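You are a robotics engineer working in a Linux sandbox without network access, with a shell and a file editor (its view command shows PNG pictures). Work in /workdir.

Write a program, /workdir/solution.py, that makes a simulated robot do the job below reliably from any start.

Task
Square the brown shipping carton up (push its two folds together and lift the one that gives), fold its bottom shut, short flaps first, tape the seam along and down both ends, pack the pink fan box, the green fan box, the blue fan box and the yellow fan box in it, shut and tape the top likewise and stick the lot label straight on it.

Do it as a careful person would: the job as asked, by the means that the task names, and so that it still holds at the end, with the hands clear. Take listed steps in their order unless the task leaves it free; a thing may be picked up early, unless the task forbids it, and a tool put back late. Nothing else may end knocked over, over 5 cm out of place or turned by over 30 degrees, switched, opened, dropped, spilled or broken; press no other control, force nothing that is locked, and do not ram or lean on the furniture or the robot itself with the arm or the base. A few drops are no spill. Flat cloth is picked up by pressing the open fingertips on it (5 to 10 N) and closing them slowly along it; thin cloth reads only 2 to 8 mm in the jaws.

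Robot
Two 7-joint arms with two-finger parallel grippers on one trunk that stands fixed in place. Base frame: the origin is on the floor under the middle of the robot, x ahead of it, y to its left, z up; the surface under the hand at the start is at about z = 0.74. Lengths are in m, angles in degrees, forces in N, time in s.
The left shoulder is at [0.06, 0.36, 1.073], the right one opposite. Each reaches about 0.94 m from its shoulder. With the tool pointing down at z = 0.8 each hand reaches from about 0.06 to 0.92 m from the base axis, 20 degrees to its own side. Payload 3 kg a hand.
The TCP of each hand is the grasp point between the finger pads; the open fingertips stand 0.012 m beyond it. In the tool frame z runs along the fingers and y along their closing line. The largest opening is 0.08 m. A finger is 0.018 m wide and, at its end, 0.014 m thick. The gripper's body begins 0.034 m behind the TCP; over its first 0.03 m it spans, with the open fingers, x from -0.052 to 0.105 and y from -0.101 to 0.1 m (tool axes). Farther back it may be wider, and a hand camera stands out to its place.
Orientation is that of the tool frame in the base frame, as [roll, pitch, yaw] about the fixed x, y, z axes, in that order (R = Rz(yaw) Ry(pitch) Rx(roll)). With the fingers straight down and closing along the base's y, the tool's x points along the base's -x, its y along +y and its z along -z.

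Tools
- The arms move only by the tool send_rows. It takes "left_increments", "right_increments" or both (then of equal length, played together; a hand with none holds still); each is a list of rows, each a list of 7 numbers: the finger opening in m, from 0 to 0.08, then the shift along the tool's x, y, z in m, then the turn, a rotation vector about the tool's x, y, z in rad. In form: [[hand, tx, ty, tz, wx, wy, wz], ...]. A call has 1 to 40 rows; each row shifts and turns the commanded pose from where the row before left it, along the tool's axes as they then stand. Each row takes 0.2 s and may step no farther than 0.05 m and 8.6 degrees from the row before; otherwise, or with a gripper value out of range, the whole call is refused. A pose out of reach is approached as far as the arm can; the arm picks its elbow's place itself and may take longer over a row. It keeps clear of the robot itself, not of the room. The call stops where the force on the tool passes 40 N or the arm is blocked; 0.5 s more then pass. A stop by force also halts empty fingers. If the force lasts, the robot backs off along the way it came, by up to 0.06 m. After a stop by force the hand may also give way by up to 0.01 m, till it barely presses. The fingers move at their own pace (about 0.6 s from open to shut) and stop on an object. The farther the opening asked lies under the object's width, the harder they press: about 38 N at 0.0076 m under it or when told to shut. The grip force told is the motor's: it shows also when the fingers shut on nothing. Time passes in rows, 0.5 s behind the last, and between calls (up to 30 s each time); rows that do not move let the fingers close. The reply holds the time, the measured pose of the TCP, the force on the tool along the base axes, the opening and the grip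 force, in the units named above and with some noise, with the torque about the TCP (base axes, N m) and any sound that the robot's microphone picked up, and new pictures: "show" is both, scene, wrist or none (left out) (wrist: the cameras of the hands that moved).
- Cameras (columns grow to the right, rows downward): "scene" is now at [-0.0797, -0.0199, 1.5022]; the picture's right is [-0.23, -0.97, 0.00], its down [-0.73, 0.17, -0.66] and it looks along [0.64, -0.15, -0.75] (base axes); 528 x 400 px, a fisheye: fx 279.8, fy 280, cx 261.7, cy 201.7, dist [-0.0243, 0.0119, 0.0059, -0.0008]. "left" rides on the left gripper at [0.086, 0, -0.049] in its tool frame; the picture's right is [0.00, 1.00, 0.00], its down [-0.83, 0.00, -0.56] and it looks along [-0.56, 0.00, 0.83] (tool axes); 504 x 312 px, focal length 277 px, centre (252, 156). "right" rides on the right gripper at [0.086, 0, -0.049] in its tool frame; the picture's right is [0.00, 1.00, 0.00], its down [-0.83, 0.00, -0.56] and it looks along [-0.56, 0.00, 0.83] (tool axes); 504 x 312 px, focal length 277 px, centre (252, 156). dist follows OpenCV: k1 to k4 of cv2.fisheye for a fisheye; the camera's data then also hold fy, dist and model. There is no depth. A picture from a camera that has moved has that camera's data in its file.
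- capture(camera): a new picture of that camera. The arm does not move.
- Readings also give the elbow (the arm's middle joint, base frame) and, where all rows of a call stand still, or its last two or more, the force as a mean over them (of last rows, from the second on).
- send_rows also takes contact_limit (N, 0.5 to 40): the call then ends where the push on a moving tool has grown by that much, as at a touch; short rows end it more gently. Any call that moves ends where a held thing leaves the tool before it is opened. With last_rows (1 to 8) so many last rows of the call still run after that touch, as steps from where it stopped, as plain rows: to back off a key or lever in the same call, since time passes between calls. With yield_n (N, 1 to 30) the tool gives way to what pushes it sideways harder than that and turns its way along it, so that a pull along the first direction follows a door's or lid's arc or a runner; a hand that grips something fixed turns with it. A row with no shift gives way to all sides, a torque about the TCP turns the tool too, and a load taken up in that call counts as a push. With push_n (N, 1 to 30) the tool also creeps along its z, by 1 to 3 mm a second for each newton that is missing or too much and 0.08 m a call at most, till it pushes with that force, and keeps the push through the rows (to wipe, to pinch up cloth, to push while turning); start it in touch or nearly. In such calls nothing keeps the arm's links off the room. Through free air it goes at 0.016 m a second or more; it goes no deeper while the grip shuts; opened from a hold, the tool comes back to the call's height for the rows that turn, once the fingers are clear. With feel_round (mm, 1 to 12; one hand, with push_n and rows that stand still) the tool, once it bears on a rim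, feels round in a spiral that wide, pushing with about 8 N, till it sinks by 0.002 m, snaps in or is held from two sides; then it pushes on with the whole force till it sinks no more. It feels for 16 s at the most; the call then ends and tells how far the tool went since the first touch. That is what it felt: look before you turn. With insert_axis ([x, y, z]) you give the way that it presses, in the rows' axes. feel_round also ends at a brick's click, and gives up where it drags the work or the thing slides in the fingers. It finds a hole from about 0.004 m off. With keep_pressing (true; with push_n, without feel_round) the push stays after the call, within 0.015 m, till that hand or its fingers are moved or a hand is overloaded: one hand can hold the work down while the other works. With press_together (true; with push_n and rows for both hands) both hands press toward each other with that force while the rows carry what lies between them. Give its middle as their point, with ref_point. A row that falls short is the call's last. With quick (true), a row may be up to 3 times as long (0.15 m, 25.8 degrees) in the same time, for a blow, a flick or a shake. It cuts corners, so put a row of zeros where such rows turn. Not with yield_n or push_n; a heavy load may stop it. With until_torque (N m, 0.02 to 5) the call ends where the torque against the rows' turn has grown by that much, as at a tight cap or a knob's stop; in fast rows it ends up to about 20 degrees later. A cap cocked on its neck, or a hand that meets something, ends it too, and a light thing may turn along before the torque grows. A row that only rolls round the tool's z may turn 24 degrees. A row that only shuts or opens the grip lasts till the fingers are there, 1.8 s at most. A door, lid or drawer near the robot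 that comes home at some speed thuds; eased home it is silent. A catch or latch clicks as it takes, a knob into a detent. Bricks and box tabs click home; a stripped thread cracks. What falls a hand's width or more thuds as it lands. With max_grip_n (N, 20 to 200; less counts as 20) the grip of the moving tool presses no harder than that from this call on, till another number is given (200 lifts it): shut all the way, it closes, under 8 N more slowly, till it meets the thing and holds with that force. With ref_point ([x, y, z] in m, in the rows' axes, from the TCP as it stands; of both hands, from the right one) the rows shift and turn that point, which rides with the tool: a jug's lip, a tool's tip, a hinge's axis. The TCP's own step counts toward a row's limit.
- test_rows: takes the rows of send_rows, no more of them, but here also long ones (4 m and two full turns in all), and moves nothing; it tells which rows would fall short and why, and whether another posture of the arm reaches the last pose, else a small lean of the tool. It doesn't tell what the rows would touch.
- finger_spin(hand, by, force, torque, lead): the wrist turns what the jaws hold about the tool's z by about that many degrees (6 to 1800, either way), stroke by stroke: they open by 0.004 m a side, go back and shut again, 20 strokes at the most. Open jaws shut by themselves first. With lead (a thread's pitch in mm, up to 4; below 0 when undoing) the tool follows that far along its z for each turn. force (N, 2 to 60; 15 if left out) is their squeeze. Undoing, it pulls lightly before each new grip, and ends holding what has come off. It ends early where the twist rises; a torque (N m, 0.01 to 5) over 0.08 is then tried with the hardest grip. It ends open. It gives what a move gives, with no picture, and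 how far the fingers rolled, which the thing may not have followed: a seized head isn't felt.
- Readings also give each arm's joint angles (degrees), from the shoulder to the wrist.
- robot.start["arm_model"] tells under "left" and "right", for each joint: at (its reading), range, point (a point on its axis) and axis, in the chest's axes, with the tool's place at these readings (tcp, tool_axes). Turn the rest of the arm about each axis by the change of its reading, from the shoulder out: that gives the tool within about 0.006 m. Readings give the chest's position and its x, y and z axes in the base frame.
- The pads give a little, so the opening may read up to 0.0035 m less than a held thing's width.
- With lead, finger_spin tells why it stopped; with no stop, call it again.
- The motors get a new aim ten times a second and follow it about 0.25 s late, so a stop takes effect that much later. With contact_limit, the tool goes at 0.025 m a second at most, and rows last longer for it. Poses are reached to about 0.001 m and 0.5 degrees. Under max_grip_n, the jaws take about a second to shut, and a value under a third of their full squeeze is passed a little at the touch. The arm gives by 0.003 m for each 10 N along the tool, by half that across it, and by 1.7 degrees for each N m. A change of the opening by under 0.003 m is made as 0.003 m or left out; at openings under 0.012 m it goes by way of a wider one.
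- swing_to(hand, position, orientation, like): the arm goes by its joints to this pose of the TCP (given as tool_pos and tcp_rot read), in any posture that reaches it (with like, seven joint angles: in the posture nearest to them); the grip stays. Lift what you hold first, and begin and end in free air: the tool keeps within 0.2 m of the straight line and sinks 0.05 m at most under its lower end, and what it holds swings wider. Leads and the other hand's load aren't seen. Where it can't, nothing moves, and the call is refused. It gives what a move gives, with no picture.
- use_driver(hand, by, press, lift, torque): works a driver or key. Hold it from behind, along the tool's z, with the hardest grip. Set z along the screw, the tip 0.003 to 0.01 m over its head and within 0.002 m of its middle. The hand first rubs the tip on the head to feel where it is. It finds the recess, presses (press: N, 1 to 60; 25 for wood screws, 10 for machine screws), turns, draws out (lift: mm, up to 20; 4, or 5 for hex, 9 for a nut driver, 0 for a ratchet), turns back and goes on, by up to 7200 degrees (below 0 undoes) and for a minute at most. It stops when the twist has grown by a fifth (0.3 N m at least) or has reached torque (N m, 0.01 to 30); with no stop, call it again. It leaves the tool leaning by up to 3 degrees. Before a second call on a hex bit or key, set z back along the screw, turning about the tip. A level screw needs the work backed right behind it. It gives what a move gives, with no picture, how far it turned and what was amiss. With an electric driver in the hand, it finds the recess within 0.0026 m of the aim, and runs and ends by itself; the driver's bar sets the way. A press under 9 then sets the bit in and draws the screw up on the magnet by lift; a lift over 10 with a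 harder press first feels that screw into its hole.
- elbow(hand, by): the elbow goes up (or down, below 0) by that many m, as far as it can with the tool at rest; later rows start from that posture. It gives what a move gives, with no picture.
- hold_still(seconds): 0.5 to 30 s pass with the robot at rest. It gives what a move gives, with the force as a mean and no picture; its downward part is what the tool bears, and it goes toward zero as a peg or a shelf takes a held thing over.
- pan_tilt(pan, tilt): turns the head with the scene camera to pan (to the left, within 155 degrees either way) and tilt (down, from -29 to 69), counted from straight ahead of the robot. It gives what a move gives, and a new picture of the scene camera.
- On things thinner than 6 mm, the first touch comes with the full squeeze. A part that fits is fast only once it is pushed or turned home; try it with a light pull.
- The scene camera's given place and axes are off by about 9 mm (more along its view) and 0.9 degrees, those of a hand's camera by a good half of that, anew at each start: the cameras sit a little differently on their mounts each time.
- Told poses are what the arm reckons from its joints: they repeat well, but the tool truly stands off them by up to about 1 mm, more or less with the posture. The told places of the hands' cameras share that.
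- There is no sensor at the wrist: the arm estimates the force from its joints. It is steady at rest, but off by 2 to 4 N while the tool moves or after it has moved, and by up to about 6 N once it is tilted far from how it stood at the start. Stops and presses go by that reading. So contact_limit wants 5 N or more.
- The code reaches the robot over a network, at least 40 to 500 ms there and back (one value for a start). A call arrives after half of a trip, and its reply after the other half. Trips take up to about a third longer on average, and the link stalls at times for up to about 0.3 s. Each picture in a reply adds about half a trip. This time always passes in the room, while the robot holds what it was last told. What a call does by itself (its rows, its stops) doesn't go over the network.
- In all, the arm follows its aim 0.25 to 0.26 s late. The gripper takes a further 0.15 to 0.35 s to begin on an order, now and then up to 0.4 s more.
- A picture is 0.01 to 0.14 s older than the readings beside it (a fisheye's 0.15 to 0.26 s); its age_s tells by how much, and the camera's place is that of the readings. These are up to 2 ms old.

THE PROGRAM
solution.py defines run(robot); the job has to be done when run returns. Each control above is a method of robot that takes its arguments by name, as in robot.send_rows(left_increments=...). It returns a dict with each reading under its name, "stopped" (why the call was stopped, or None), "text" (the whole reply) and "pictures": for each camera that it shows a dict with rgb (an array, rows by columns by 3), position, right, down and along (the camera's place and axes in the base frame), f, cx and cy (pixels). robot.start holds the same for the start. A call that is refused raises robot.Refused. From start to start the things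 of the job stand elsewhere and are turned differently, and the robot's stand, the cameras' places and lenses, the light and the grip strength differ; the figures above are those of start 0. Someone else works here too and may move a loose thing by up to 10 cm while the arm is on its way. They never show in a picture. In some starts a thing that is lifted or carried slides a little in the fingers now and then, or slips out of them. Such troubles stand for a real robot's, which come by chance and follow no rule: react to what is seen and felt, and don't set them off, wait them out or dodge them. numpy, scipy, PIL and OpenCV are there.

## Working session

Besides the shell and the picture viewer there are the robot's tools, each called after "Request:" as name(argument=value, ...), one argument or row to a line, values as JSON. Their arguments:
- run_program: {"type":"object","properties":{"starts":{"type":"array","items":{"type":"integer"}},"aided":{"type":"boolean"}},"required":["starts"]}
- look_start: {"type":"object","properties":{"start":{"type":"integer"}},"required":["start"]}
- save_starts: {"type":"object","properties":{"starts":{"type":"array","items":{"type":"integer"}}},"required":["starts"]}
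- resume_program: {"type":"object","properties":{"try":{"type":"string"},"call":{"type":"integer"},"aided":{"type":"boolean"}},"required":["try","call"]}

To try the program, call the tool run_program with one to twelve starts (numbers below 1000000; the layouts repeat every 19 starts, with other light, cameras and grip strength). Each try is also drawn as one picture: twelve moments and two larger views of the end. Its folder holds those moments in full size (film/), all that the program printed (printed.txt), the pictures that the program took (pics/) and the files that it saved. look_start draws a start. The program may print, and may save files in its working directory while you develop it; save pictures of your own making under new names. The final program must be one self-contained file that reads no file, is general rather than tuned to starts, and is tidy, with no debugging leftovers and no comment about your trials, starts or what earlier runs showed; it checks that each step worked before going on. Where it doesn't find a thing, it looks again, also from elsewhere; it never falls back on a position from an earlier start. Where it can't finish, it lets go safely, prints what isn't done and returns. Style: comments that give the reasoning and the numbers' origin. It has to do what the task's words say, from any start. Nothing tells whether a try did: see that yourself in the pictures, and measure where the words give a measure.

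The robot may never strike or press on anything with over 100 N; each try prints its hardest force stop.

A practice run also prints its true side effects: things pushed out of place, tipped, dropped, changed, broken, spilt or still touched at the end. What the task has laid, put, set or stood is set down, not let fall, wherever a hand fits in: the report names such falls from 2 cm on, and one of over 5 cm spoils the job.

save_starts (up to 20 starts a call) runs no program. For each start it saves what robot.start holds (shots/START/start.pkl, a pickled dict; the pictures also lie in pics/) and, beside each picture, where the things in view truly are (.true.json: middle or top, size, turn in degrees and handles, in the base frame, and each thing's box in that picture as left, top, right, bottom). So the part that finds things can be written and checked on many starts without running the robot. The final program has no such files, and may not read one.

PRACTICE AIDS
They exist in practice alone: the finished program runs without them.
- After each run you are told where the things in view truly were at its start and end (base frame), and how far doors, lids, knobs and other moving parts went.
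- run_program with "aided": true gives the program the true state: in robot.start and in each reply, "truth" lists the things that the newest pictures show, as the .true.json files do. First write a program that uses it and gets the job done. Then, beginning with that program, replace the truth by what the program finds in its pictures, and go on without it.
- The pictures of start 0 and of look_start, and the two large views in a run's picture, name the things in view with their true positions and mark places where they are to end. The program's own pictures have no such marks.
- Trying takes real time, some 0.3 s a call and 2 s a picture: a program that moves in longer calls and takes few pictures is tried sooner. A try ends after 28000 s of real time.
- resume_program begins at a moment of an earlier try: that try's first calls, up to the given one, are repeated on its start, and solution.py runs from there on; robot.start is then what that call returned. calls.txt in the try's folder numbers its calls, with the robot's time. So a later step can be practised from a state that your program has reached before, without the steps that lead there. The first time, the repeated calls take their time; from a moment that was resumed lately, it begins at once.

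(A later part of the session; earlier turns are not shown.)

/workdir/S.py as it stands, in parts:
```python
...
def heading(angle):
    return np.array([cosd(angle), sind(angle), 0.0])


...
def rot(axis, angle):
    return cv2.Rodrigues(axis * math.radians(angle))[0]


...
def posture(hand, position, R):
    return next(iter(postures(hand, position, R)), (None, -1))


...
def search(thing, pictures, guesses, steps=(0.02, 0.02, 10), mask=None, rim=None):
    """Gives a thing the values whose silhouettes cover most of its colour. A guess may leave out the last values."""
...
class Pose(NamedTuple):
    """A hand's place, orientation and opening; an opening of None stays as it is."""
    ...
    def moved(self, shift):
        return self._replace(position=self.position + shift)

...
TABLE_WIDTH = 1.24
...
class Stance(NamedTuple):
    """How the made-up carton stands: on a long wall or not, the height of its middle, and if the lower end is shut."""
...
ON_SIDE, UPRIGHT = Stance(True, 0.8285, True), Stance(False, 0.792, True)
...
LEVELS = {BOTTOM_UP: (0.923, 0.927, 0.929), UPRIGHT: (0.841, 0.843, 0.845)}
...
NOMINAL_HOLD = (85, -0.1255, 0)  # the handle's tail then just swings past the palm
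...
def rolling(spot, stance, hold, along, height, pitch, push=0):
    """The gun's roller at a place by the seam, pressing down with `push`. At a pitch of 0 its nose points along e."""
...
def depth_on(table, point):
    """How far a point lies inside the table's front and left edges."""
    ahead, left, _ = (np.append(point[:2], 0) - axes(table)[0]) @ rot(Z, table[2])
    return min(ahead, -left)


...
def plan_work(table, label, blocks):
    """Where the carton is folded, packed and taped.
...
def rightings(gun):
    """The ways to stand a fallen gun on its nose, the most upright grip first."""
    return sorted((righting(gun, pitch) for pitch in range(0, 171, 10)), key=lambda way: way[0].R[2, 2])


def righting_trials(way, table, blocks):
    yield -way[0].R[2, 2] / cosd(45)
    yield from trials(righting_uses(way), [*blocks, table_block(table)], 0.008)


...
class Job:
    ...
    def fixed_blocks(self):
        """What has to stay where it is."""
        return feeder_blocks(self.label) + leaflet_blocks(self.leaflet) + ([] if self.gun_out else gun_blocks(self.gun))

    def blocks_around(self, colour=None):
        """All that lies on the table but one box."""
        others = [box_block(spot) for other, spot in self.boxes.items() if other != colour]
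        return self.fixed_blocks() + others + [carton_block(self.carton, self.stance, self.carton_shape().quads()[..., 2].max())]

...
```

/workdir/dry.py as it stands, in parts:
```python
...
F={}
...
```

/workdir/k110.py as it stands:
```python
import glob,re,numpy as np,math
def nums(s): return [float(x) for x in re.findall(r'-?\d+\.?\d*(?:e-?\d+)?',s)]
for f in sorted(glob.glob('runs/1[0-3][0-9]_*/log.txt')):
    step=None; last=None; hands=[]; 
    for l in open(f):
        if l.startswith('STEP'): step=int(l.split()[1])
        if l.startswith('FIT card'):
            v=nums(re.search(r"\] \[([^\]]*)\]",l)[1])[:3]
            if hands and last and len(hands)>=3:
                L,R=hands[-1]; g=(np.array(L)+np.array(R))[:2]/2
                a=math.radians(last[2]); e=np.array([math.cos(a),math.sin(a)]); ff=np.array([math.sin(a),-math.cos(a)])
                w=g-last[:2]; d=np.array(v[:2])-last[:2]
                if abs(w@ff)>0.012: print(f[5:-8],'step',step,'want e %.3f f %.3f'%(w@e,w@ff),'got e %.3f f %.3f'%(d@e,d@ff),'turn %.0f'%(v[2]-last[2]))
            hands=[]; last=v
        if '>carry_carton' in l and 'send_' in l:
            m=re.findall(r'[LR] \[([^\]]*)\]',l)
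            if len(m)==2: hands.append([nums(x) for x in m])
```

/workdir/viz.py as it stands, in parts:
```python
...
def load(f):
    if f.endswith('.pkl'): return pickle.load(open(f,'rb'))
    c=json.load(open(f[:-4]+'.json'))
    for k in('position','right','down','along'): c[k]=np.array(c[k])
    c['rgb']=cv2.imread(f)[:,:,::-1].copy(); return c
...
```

```bash
cd /workdir && mkdir -p old && mv e[0-9]*.py k[0-9].py k[0-9][0-9].py k10[0-9].py k110.py x[0-9].py x1[0-4].py x7[0-9].py p[1-4].py lib[0-5].py old/ 2>/dev/null; cp -r src src_bak140; cat dry.py; sed -n '/^def postures/,$p' src/a_base.py; grep -n "def down" -A4 src/a_base.py; grep -n "def leaning" -A3 src/a_base.py;  grep -n "def frame" -A5 src/a_base.py; grep -n "LIMITS =" -A2 src/a_base.py
```

```text
"""kinematic dry run of the whole job: dry.py [rounds] [perturb] [layouts...]"""
import S, sys, glob, re, pickle, collections, time, traceback
from S import *
np.set_printoptions(precision=3, suppress=True, linewidth=200)
F={}
for f in sorted(glob.glob('runs/1[0-9][0-9]_*/state1.pkl')): F[int(re.search(r'start(\d+)',f)[1])%19]=f
F[12]='runs/127_start50/state1.pkl'
SKIP=('move','fly','glide','rise','carry','grip','<lambda>','swing','carry_box','park','<dictcomp>')
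class FR:
    def __init__(s,job):
        s.job=job; s.aim={h:PARK[h].opened(0.08) for h in HANDS}; s.readings={'heard':'rip','right_finger_force':30}; s.rec={}; s.f=0; s.q={h:joints_for(h,PARK[h]) for h in HANDS}; s.o={h:0.08 for h in HANDS}
    def who(s):
        f=sys._getframe(2); soft=False
        while f.f_code.co_name in SKIP: soft|=f.f_code.co_name in('glide',); f=f.f_back
        return f'{f.f_code.co_name}:{f.f_lineno}',soft
    def move(s,left=None,right=None,**k):
        who,soft=s.who()
        for h,path in zip(HANDS,(left,right)):
            if path is None: continue
            for p in [path] if isinstance(path,Pose) else path:
                q,m=posture(h,p.position,p.R)
                if not soft and m<s.rec.get((who,h),(99,))[0]: s.rec[who,h]=(m,p.position)
                if q is None:
                    if soft: raise FellShort(who)
                else: s.q[h]=q
                s.aim[h]=p if p.opening is not None else p.opened(s.aim[h].opening)
    def swing(s,h,pose,like): s.aim[h]=pose.opened(s.aim[h].opening); s.q[h]=like; return True
    def pose(s,h): return s.aim[h]
    def opening(s,h): return max(s.aim[h].opening,0.044 if h=='left' else 0.022)
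    def joints(s,h): return s.q[h]
    def force(s,h): s.f+=1; return heading(s.job.carton[2])*s.f*SIDE[h]*10
    def wait(s,t): pass
    def lift_elbow(s,h): pass
    def picture(s,n): return None
    def grip(s,h,o,force=200): s.aim[h]=s.aim[h].opened(o); return s.opening(h)
def fakefit(things,*a,**k):
    for t in things:
        t.match,t.evidence=(0,0) if sys._getframe(1).f_code.co_name=='lay_label' else (1,100)
S.fit=fakefit; S.search=lambda *a,**k:None
class Fake(Job):
    def __init__(s,k,seed,P):
        r=s.r=np.random.default_rng(seed*100+k); s.P=P
        d=pickle.load(open(F[k],'rb'))[1][1]; s.__dict__.update(d); s.put_back=None; s.pictures=[]; s.out=[]
        g=np.append(r.uniform(-1,1,2)*0.015*P,0); n=lambda a,b:np.array([*r.uniform(-a,a,2),r.uniform(-b,b)])*P
        s.table=s.table+g+n(0.005,0.5); s.leaflet=s.leaflet+g; s.label=s.label+g+n(0.01,10); s.gun=s.gun_home=s.gun+g+n(0.015,10); s.carton=s.carton+g+n(0.005,3)
        s.boxes={c:b+g for c,b in s.boxes.items()}; s.rig=FR(s); s.bare=0; s.last=None
        s.moved=r.choice(BOX_COLOURS) if P else None
        S.bare_parts=s.bare_parts
    def bare_parts(s,*a): s.bare^=1; return {'right end','seam'} if s.bare else set()
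    def refit(s,t,*a,**k): t.match,t.evidence=1,100; return True
    def measure(s):
        views={hand: within_reach(hand, watching(side, s.carton, 0.87)) for hand, side in SIDE.items()}; s.fly(**views)
        if s.stance and s.stance!=TUBE and sys._getframe(1).f_code.co_name in('unclasp','tape','fold_short_top_flaps'):
            s.carton=s.carton+[*s.r.uniform(-0.011,0.011,2),s.r.uniform(-3,2)]
    def locate_boxes(s): pass
    def pick_box(s,c,choose):
        s.c=c
        if c==s.moved:
            s.moved=None
            for _ in range(50):
                b=s.boxes[c]+heading(s.r.uniform(0,360))*s.r.uniform(0.04,0.1)
                if gap(rims(place(FAN_BOX,b)),s.blocks_around(c))>0.002 and min(depth_on(s.table,q) for q in place(FAN_BOX[4],b))>0: s.boxes[c]=b; s.out.append(f'moved {c[0]} {b.round(3)}'); break
        return Job.pick_box(s,c,choose)
    def set_box_down(s,spot,grip): Job.set_box_down(s,spot,grip); s.out.append(f'{s.c[0]}>{spot[0]:.2f},{spot[1]:.2f}'); s.boxes[s.c]=spot
    def draw_along(s,h,pose,sh):
        Job.draw_along(s,h,pose,sh); c=s.c; s.boxes[c]=s.boxes[c]+sh*0.8; s.out.append(f'slide {c[0]} {sh[:2].round(2)}')
    def drag(s,goal,o): Job.drag(s,goal,o); s.out.append('drag')
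    def carry_carton(s,goal,tilt): s.out.append(f'carry{tilt}{(goal-s.carton).round(2)}'); Job.carry_carton(s,goal,tilt)
    def packed(s): return BOX_COLOURS
    def sight_label(s): return True
def one(a):
    k,seed,P=a; j=Fake(k,seed,P); t=time.time()
    try:
        for name,step in j.steps()[1:]: step()
    except Trouble as e: j.out.append(f'TROUBLE in {name}: {e}')
    bad={w:v for w,v in j.rig.rec.items() if v[0]<BAD}
    return k,seed,j.work,j.out,bad,time.time()-t
BAD=2
if __name__=='__main__':
    from multiprocessing import Pool
    R=int(sys.argv[1]); P=float(sys.argv[2]); ks=[int(a) for a in sys.argv[3:]] or sorted(F)
    with Pool(2) as pool:
        n=0
        for k,seed,work,out,bad,t in pool.imap(one,[(k,seed,P) for k in ks for seed in range(R)]):
            tr=[o for o in out if 'TROUBLE' in o]; n+=bool(tr or any(v[0]<0 for v in bad.values()))
            if tr or bad or R==1: print(k,seed,work if work is None else work.round(3),*(out if tr or R==1 else []),*[f'{w[0]}{w[1][0].upper()}={v[0]:.0f}' for w,v in bad.items()],flush=True)
    print('bad',n,'of',R*len(ks))
def postures(hand, position, R):
    """All joint angles that give a tool pose, the best first, each with its least distance from a limit.

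    The last joint is swept through its range; the other six then follow in closed form.
    """
    def dot(a, b):
        return (a * b).sum(-1, keepdims=True)

    sign = -SIDE[hand]
    l1, l2 = math.hypot(UPPER_ARM, ELBOW_OFFSET), math.hypot(FOREARM, ELBOW_OFFSET)
    bend1, bend2 = math.atan2(ELBOW_OFFSET, UPPER_ARM), math.atan2(ELBOW_OFFSET, FOREARM)
    j7 = np.radians(np.tile(np.arange(-207, 119, 3.0), 2))[:, None]
    branch = np.repeat([1, -1], len(j7) // 2)[:, None]
    x6 = np.cos(j7) * R[:, 0] - sign * np.sin(j7) * R[:, 1]
    y6 = np.cross(R[:, 2], x6)
    reach = position - TOOL_LENGTH * R[:, 2] + WRIST_OFFSET * x6 - SHOULDER[hand]
    length = np.sqrt(dot(reach, reach))
    reach = reach / length
    with np.errstate(invalid="ignore", divide="ignore"):
        j4 = np.pi - np.arccos((l1 ** 2 + l2 ** 2 - length ** 2) / (2 * l1 * l2)) + bend1 + bend2
        slope = np.arccos((l2 ** 2 + length ** 2 - l1 ** 2) / (2 * l2 * length)) + bend2
        across = y6 - reach * dot(y6, reach)
        size = np.sqrt(dot(across, across))
        share = dot(reach, y6) / np.tan(slope) / size
        to_elbow = (share * across + branch * np.sqrt(1 - share ** 2) * np.cross(reach, across)) / size
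    z4, y4 = np.cos(slope) * reach - np.sin(slope) * to_elbow, np.cross(to_elbow, reach)
    x4 = np.cross(y4, z4)
    z3 = np.cos(j4) * z4 - np.sin(j4) * x4
    j1, j2 = np.arctan2(z3[:, 1:2], z3[:, :1]), np.arccos(np.clip(z3[:, 2:], -1, 1))
    j3 = np.arctan2(y4[:, 2:], -np.cross(y4, z3)[:, 2:])
    j5, j6 = np.arctan2(-dot(y6, x4), dot(y6, y4)), np.arctan2(-dot(z4, x6), dot(z4, R[:, 2]))
    back = np.pi * (abs(j3) > np.pi / 2)
    q = np.degrees(np.hstack([sign * wrap(j1 + back, 2 * np.pi), np.cos(back) * j2, sign * wrap(j3 + back, 2 * np.pi),
                              j4, sign * j5, j6, j7]))
    margin = np.minimum(q - LIMITS[:, 0], LIMITS[:, 1] - q).min(1)
    swivel = np.degrees(np.arcsin(np.minimum(abs(y4[:, 2]), 1)))
    good = np.flatnonzero((margin > 0) & (to_elbow[:, 2] > 0) & (swivel < 55))
    # An upright elbow keeps the arms apart and off the work; nearness to a limit weighs three times as much.
    order = good[np.argsort(swivel[good] + 3 * np.maximum(0, 30 - margin[good]))]
    return list(zip(q[order], margin[order]))


def unlike(joints, other):
    """How much two postures differ. The first and third joints count together: with the upper arm upright they are one."""
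    change = joints - other
    return abs(change[0] + change[2]) + abs(change[4:]).sum()


def posture(hand, position, R):
    return next(iter(postures(hand, position, R)), (None, -1))
70:def down(yaw, lean=0):
71-    """Fingers down, leaning towards a heading; the hand's camera looks ahead along that heading."""
72-    return frame(leaning(heading(yaw), lean), -heading(yaw))
73-
74-
65:def leaning(direction, lean):
66-    """Straight down, but leaning by an angle towards a level direction."""
67-    return direction * sind(lean) - Z * cosd(lean)
68-
59:def frame(z, x):
60-    """Tool orientation with the fingers along z and the camera on the side of x."""
61-    x = unit(x - z * (x @ z))
62-    return np.column_stack([x, np.cross(z, x), z])
63-
64-
126:LIMITS = np.array([[-164, 164], [-99, 99], [-164, 164], [40, 174], [-164, 164], [-33, 179], [-209, 119]])
127-
128-
```

```bash
cd /workdir && cat > k123.py <<'E'
from dry import *
W={}
for k in sorted(F):
    d=pickle.load(open(F[k],'rb'))[1][1]; j=Job.__new__(Job); j.__dict__.update(d); j.gun_out=False
    w=plan_work(j.table,j.label,j.fixed_blocks()); W[k]=(w,d)
pickle.dump(W,open('works.pkl','wb'))
E
python k123.py; cat > k124.py <<'E'
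from S import *
import pickle
np.set_printoptions(precision=2, suppress=True, linewidth=200)
W=pickle.load(open('works.pkl','rb'))
def hanging(point,facing,pitch,side):
    pose=rolling((*point[:2],facing),UPRIGHT,NOMINAL_HOLD,0,point[2]-LEVELS[UPRIGHT][2],pitch)
    L=rot(heading(facing),-side)  # towards the plate
    return Pose(point+L@(pose.position-point),L@pose.R,0.0)
for k,(w,d) in W.items():
    T=d['table']; out=[]
    for turn,pitch,side,z in ((90,-85,0,.8),(90,-69,25,.79),(90,-77,25,.79),(135,-85,15,.79),(180,-85,8,.79),(0,-55,-6,.79),(0,-55,-6,1.01),(0,-55,0,1.01)):
        xs=[x for x in np.arange(0.4,0.95,0.01) if posture('right',*hanging(np.array([x,w[1]-0.27,z]),w[2]+turn,pitch,side)[:2])[1]>=8]
        out.append(depth_on(T,(max(xs),w[1]-0.27)) if xs else -1)
    print(k,'table',T,'work',w,'d%.2f'%depth_on(T,w),'gun',d['gun'],'d%.2f'%depth_on(T,d['gun']),'leaf d%.2f'%depth_on(T,d['leaflet']),'y%.2f'%d['leaflet'][1],'lab d%.2f y%.2f'%(depth_on(T,d['label']),d['label'][1]),np.array(out))
print(TABLE_WIDTH)
E
python k124.py
```

```text
0 table [0.42 0.29 0.  ] work [ 0.57 -0.18 80.  ] d0.15 gun [ 0.74 -0.71  6.8 ] d0.32 leaf d0.47 y-0.37 lab d0.34 y-0.16 [0.38 0.24 0.31 0.31 0.35 0.31 0.22 0.27]
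1 table [0.31 0.38 0.5 ] work [ 0.47 -0.18 80.  ] d0.15 gun [ 0.55 -0.58  7.09] d0.22 leaf d0.48 y-0.26 lab d0.36 y-0.05 [0.48 0.34 0.41 0.41 0.45 0.41 0.32 0.37]
2 table [0.47 0.33 0.  ] work [ 0.58 -0.18 90.  ] d0.11 gun [ 0.69 -0.67 18.21] d0.22 leaf d0.42 y-0.40 lab d0.31 y0.00 [0.34 0.16 0.23 0.25 0.3  0.22 0.12 0.17]
3 table [0.32 0.43 0.  ] work [ 0.47 -0.2  80.  ] d0.15 gun [ 0.58 -0.54 29.38] d0.26 leaf d0.48 y-0.30 lab d0.35 y0.08 [0.48 0.33 0.4  0.41 0.45 0.4  0.3  0.35]
4 table [0.37 0.49 0.  ] work [ 0.5  -0.18 85.  ] d0.13 gun [ 0.59 -0.51 10.1 ] d0.22 leaf d0.47 y-0.20 lab d0.33 y0.13 [0.44 0.28 0.34 0.36 0.4  0.34 0.24 0.29]
5 table [0.47 0.44 0.  ] work [ 0.6  -0.16 85.  ] d0.13 gun [ 0.73 -0.57 12.74] d0.26 leaf d0.50 y-0.29 lab d0.34 y0.10 [0.34 0.18 0.25 0.26 0.3  0.25 0.15 0.2 ]
6 table [0.46 0.43 0.5 ] work [ 0.6  -0.16 85.  ] d0.13 gun [ 0.74 -0.56 20.24] d0.27 leaf d0.48 y-0.22 lab d0.33 y0.08 [0.34 0.18 0.25 0.26 0.3  0.25 0.15 0.2 ]
7 table [0.37 0.29 0.  ] work [ 0.54 -0.2  75.  ] d0.17 gun [ 0.6  -0.68  7.16] d0.24 leaf d0.45 y-0.49 lab d0.38 y-0.10 [0.43 0.3  0.37 0.37 0.4  0.38 0.28 0.33]
8 table [0.41 0.28 0.5 ] work [ 0.57 -0.18 80.  ] d0.15 gun [ 0.69 -0.68 -2.5 ] d0.26 leaf d0.48 y-0.40 lab d0.37 y-0.10 [0.38 0.24 0.31 0.31 0.35 0.31 0.22 0.27]
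9 table [0.42 0.44 0.  ] work [ 0.55 -0.2  85.  ] d0.13 gun [ 0.64 -0.56  9.98] d0.22 leaf d0.47 y-0.25 lab d0.33 y0.08 [0.38 0.22 0.29 0.3  0.35 0.28 0.18 0.23]
10 table [0.42 0.28 0.  ] work [ 0.57 -0.18 80.  ] d0.15 gun [ 0.61 -0.71  9.18] d0.20 leaf d0.46 y-0.41 lab d0.35 y-0.07 [0.38 0.24 0.31 0.31 0.35 0.31 0.22 0.27]
11 table [0.37 0.43 0.  ] work [ 0.52 -0.18 85.  ] d0.15 gun [ 0.6  -0.5  24.04] d0.23 leaf d0.46 y-0.29 lab d0.36 y0.06 [0.44 0.28 0.34 0.36 0.4  0.34 0.24 0.29]
12 table [0.37 0.34 0.  ] work [ 0.52 -0.2  85.  ] d0.15 gun [  0.64  -0.67 -17.34] d0.27 leaf d0.47 y-0.34 lab d0.34 y-0.05 [0.43 0.27 0.34 0.35 0.4  0.33 0.23 0.28]
13 table [0.37 0.44 0.  ] work [ 0.5  -0.18 85.  ] d0.13 gun [ 0.58 -0.57  9.62] d0.21 leaf d0.44 y-0.35 lab d0.31 y0.09 [0.44 0.28 0.34 0.36 0.4  0.34 0.24 0.29]
14 table [0.42 0.44 0.  ] work [ 0.55 -0.2  85.  ] d0.13 gun [ 0.64 -0.56  9.81] d0.22 leaf d0.48 y-0.25 lab d0.33 y0.08 [0.38 0.22 0.29 0.3  0.35 0.28 0.18 0.23]
15 table [0.46 0.34 0.5 ] work [ 0.6  -0.16 85.  ] d0.13 gun [ 0.72 -0.6  24.91] d0.25 leaf d0.48 y-0.35 lab d0.37 y-0.04 [0.34 0.18 0.25 0.26 0.3  0.25 0.15 0.2 ]
16 table [0.32 0.38 0.  ] work [ 0.43 -0.2  90.  ] d0.11 gun [ 0.5  -0.54  9.01] d0.18 leaf d0.43 y-0.31 lab d0.30 y0.03 [0.49 0.31 0.37 0.4  0.45 0.36 0.25 0.3 ]
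17 table [0.42 0.38 0.  ] work [ 0.55 -0.2  85.  ] d0.13 gun [ 0.66 -0.62  4.79] d0.24 leaf d0.45 y-0.36 lab d0.34 y-0.01 [0.38 0.22 0.29 0.3  0.35 0.28 0.18 0.23]
18 table [0.47 0.43 0.  ] work [ 0.6  -0.16 85.  ] d0.13 gun [ 0.69 -0.55 18.54] d0.23 leaf d0.43 y-0.36 lab d0.34 y0.06 [0.34 0.18 0.25 0.26 0.3  0.25 0.15 0.2 ]
1.24
```

```bash
cd /workdir && cat > k125.py <<'E'
from S import *
import S,pickle
np.set_printoptions(precision=3, suppress=True, linewidth=200)
d=pickle.load(open('runs/140_start153/state5.pkl','rb'))[1][1]
j=Job.__new__(Job); j.__dict__.update(d); j.stance=Stance(*j.stance); j.gun_out=True
import re
L=[l for l in open('runs/140_start153/log.txt') if l.startswith('FIT card')][-1]; print(L[:150]); v=np.array(re.search(r'\] \[([^]]*)\]',L)[1].split(),float); j.carton=v[:3]
gun=Pose(np.array([0.373,-0.42,0.769]),rot(Z,-47)); b=j.blocks_around()
for w in rightings(gun)[:7]: print(w[0].R[:,2],np.array(list(righting_trials(w,j.table,b))))
for sh in ((0.1,0,0),(0.15,0,0),(0.1,-0.1,0),(0.0,-0.15,0)):
    print(sh,max(min(righting_trials(way, j.table, b)) for way in rightings(gun.moved(np.array(sh)))[:5]))
print(j.table,j.gun_home)
E
python k125.py; sed -n '/^def without_tape/,/^def bare_parts/p' src/d_things.py; grep -n "^def " src/d_things.py
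```

```text
FIT card ['p079_s', 'p080_l', 'p081_r'] [ 0.4705 -0.1724 78.7815 -2.8279 90.4523 47.7555 96.314  49.5011] m0.80 n641 | true [0.385, -0.158, 0.876] -10
[ 0.  0. -1.] [ 1.414 -3.204 -3.204 -3.406 -3.026 -1.938 -0.098  1.392]
[ 0.118 -0.127 -0.985] [ 1.393 -4.197 -4.518 -4.263 -3.767 -2.503 -0.408  1.392]
[ 0.233 -0.25  -0.94 ] [ 1.329 -4.922 -5.286 -4.954 -4.429 -3.043 -0.714  1.392]
[ 0.341 -0.366 -0.866] [ 1.225 -5.334 -5.43  -5.448 -4.997 -3.553 -1.014  1.392]
[ 0.438 -0.47  -0.766] [ 1.083 -5.45  -5.054 -5.734 -5.457 -4.027 -1.309  1.392]
[ 0.522 -0.56  -0.643] [ 0.909 -5.347 -4.384 -5.832 -5.804 -4.463 -1.598  1.392]
[ 0.591 -0.633 -0.5  ] [ 0.707 -5.128 -3.649 -5.783 -6.038 -4.857 -1.88   1.392]
(0.1, 0, 0) -4.417051111383012
(0.15, 0, 0) -7.348061257432753
(0.1, -0.1, 0) -0.41911547600965127
(0.0, -0.15, 0) -1.4436110461368694
[0.315 0.377 0.5  ] [ 0.546 -0.581  7.09 ]
def without_tape(pictures, spot, top):
    """The tape on the carton is as orange as the gun's roll, so all but red is hidden along it."""
    band = place(SHUT_CARTON * [1, 0.4, 1] + Z * top, spot)
    for picture in pictures:
        picture.clear[(picture.silhouette(band) > 0) & ~picture.mask("red")] = 0
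    return pictures


def find_gun_part(pictures, table):
    """The point over the table that most pictures show amid the gun's colour."""
    points = np.array([grid(table, np.arange(0, 0.6, 0.012), np.arange(-TABLE_WIDTH, 0, 0.012), z) for z in np.arange(GUN_Z, 1, 0.015)])
    votes = sum(picture.sample(cv2.blur(np.float32(picture.mask("gun") * picture.clear), (21, 21)), points) for picture in pictures)
    return points.reshape(-1, 3)[votes.argmax()]


def find_fallen_gun(pictures, part):
    """The gun's frame, whichever way up it has landed, from a point on the roll or the handle."""
    def turned(angles):
        return rot(Z, angles[0]) @ rot(Y, angles[1]) @ rot(X, angles[2])

    def gun_frame(values):
        return Pose(values[:3] - turned(values[3:]) @ ROLL, turned(values[3:]))

    def gains(picture):
        coloured, red = picture.mask("gun"), picture.mask("red")
        miss = np.where(picture.mask("card"), -0.1, -0.6)  # the carton may hide a part
        layers = np.where(coloured, 1 - 0.8 * red, miss), np.where(coloured, 0.2 + 0.8 * red, miss), -0.6 * coloured
        return [np.float32(layer * picture.clear) for layer in layers]

    def score(values):
        """The gun's parts are painted over each other as they are seen."""
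        gun, total = gun_frame(values), 0
        for picture, (orange, red, steel) in views:
            from_below = (picture.data["position"] - gun.position) @ gun.R[:, 2] < 0
            red_parts = np.concatenate([GUN[:6], HUB * [1, 1, -1 if from_below else 1]])
            seen = np.zeros_like(red)
            for gain, quads in [(orange, GUN[6:]), (red, red_parts), (steel, PLATE)][:2 + from_below]:
                cv2.copyTo(gain, picture.silhouette(gun.carrying(quads)), seen)
            total += seen.sum()
        return total

    def guesses(attitude):
        anchors = itertools.product(range(0, 360, 15), ((0, 0, 0), (0, 0.035, 0), (-0.1, -0.026, 0), (-0.15, -0.026, 0)))
        return [np.append(part - turned((turn, *attitude)) @ anchor, (turn, *attitude)) for turn, anchor in anchors]

    views = [(picture, gains(picture)) for picture in pictures]
    steps, attitudes = (0.015, 0.015, 0.015, 12, 15, 20), itertools.product((-10, 45), (0, 90, 180, 270))
    best = climb(score, [climb(score, guesses(attitude), steps) for attitude in attitudes], np.divide(steps, 2))
    area = sum(np.sum(picture.silhouette(gun_frame(best).carrying(GUN)) * picture.clear) for picture in pictures)
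    if score(best) <= 0.18 * area:  # rightly placed it scores 0.27 to 0.85 a pixel, else under 0.1
        raise Trouble("the tape gun was not found")
    return gun_frame(best)


def find_label(picture, table):
    """The white label is told from other white things by the dark feeder that it lies on."""
    inner = np.array([*place([0.05, -0.03, 0], table)[:2], table[2]])
    feeder = find(lying("dark", FEEDER), picture, inner, 0.012, 0.79, range(0, 360, 30), depth=0.5)
    middle = place([0.03, 0, 0], feeder.spot)
    near = middle + Z * LABEL_Z + [heading(a) * 0.11 for a in range(0, 360, 20)]
    labels = [lying("white", LABEL) for _ in range(4)]
    for label, angle in zip(labels, (0, 45, 90, -45)):  # a crosswise shape covers nearly as much white, so the edges decide
        search(label, [picture], [(middle[0] + dx, middle[1], angle) for dx in (-0.03, 0)], steps=(0.01, 0.01, 8), rim=near)
        fit([label], [picture])
    label = max(labels, key=lambda label: label.match)
    label.values[2] = wrap(label.values[2], 180)  # a feeder offers the loose end to the worker
    return label


def find_leaflet(picture, table):
    leaflet = lying("white", LEAFLET)
    board = cv2.morphologyEx(np.uint8(picture.mask("white")), cv2.MORPH_CLOSE, np.ones((11, 11), np.uint8))
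    guesses = grid(table, np.arange(0.3, 0.6, 0.05), np.arange(-1.1, -0.1, 0.06), 0).reshape(-1, 3) + [0, 0, table[2]]
    search(leaflet, [picture], guesses, steps=(0.02, 0.02, 4), mask=board)
    return leaflet


def find_flat_carton(picture, table):
    return find(lying("card", FLAT_CARTON), picture, table, 0.11, 0.75, range(0, 180, 15), depth=0.45)


def crease_side(spot, pictures):
    """+1 if the dark crease on top of the flat carton lies on the side of its heading, else -1."""
    contrast = {1: 0.0, -1: 0.0}
    for picture, side in itertools.product(pictures, contrast):
        points = grid(spot, side * CREASE + np.arange(-0.014, 0.0141, 0.001), np.arange(-0.12, 0.12, 0.005), 0.753)
        seen = picture.sample(picture.clear * picture.mask("card"), points[[0, -1]]).min(0) > 0.9
        if seen.sum() > 10:
            profile = picture.sample(picture.bright, points)[:, seen].mean(1)
            contrast[side] += 1 - profile.min() / np.median(profile)
    return max(contrast, key=contrast.get)


def bare_parts(spot, top, leg, pictures):
35:def lying(colour, quads, spot=(0, 0, 0)):
39:def carried(colour, quads, pose, holding, values, spread):
59:def carton_quads(stance, values):
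81:def made_up(stance, spot, flaps=(0, 0, 0, 0), skew=0):
90:def find_table(picture):
113:def over_table(table, height, depth=0.6):
117:def table_rim(table, depth=0.6):
122:def find(thing, picture, table, area, height, headings, depth=0.6):
135:def find_box(colour, picture, table):
139:def find_gun(picture, table):
148:def without_tape(pictures, spot, top):
156:def find_gun_part(pictures, table):
163:def find_fallen_gun(pictures, part):
202:def find_label(picture, table):
217:def find_leaflet(picture, table):
225:def find_flat_carton(picture, table):
229:def crease_side(spot, pictures):
241:def bare_parts(spot, top, leg, pictures):
```

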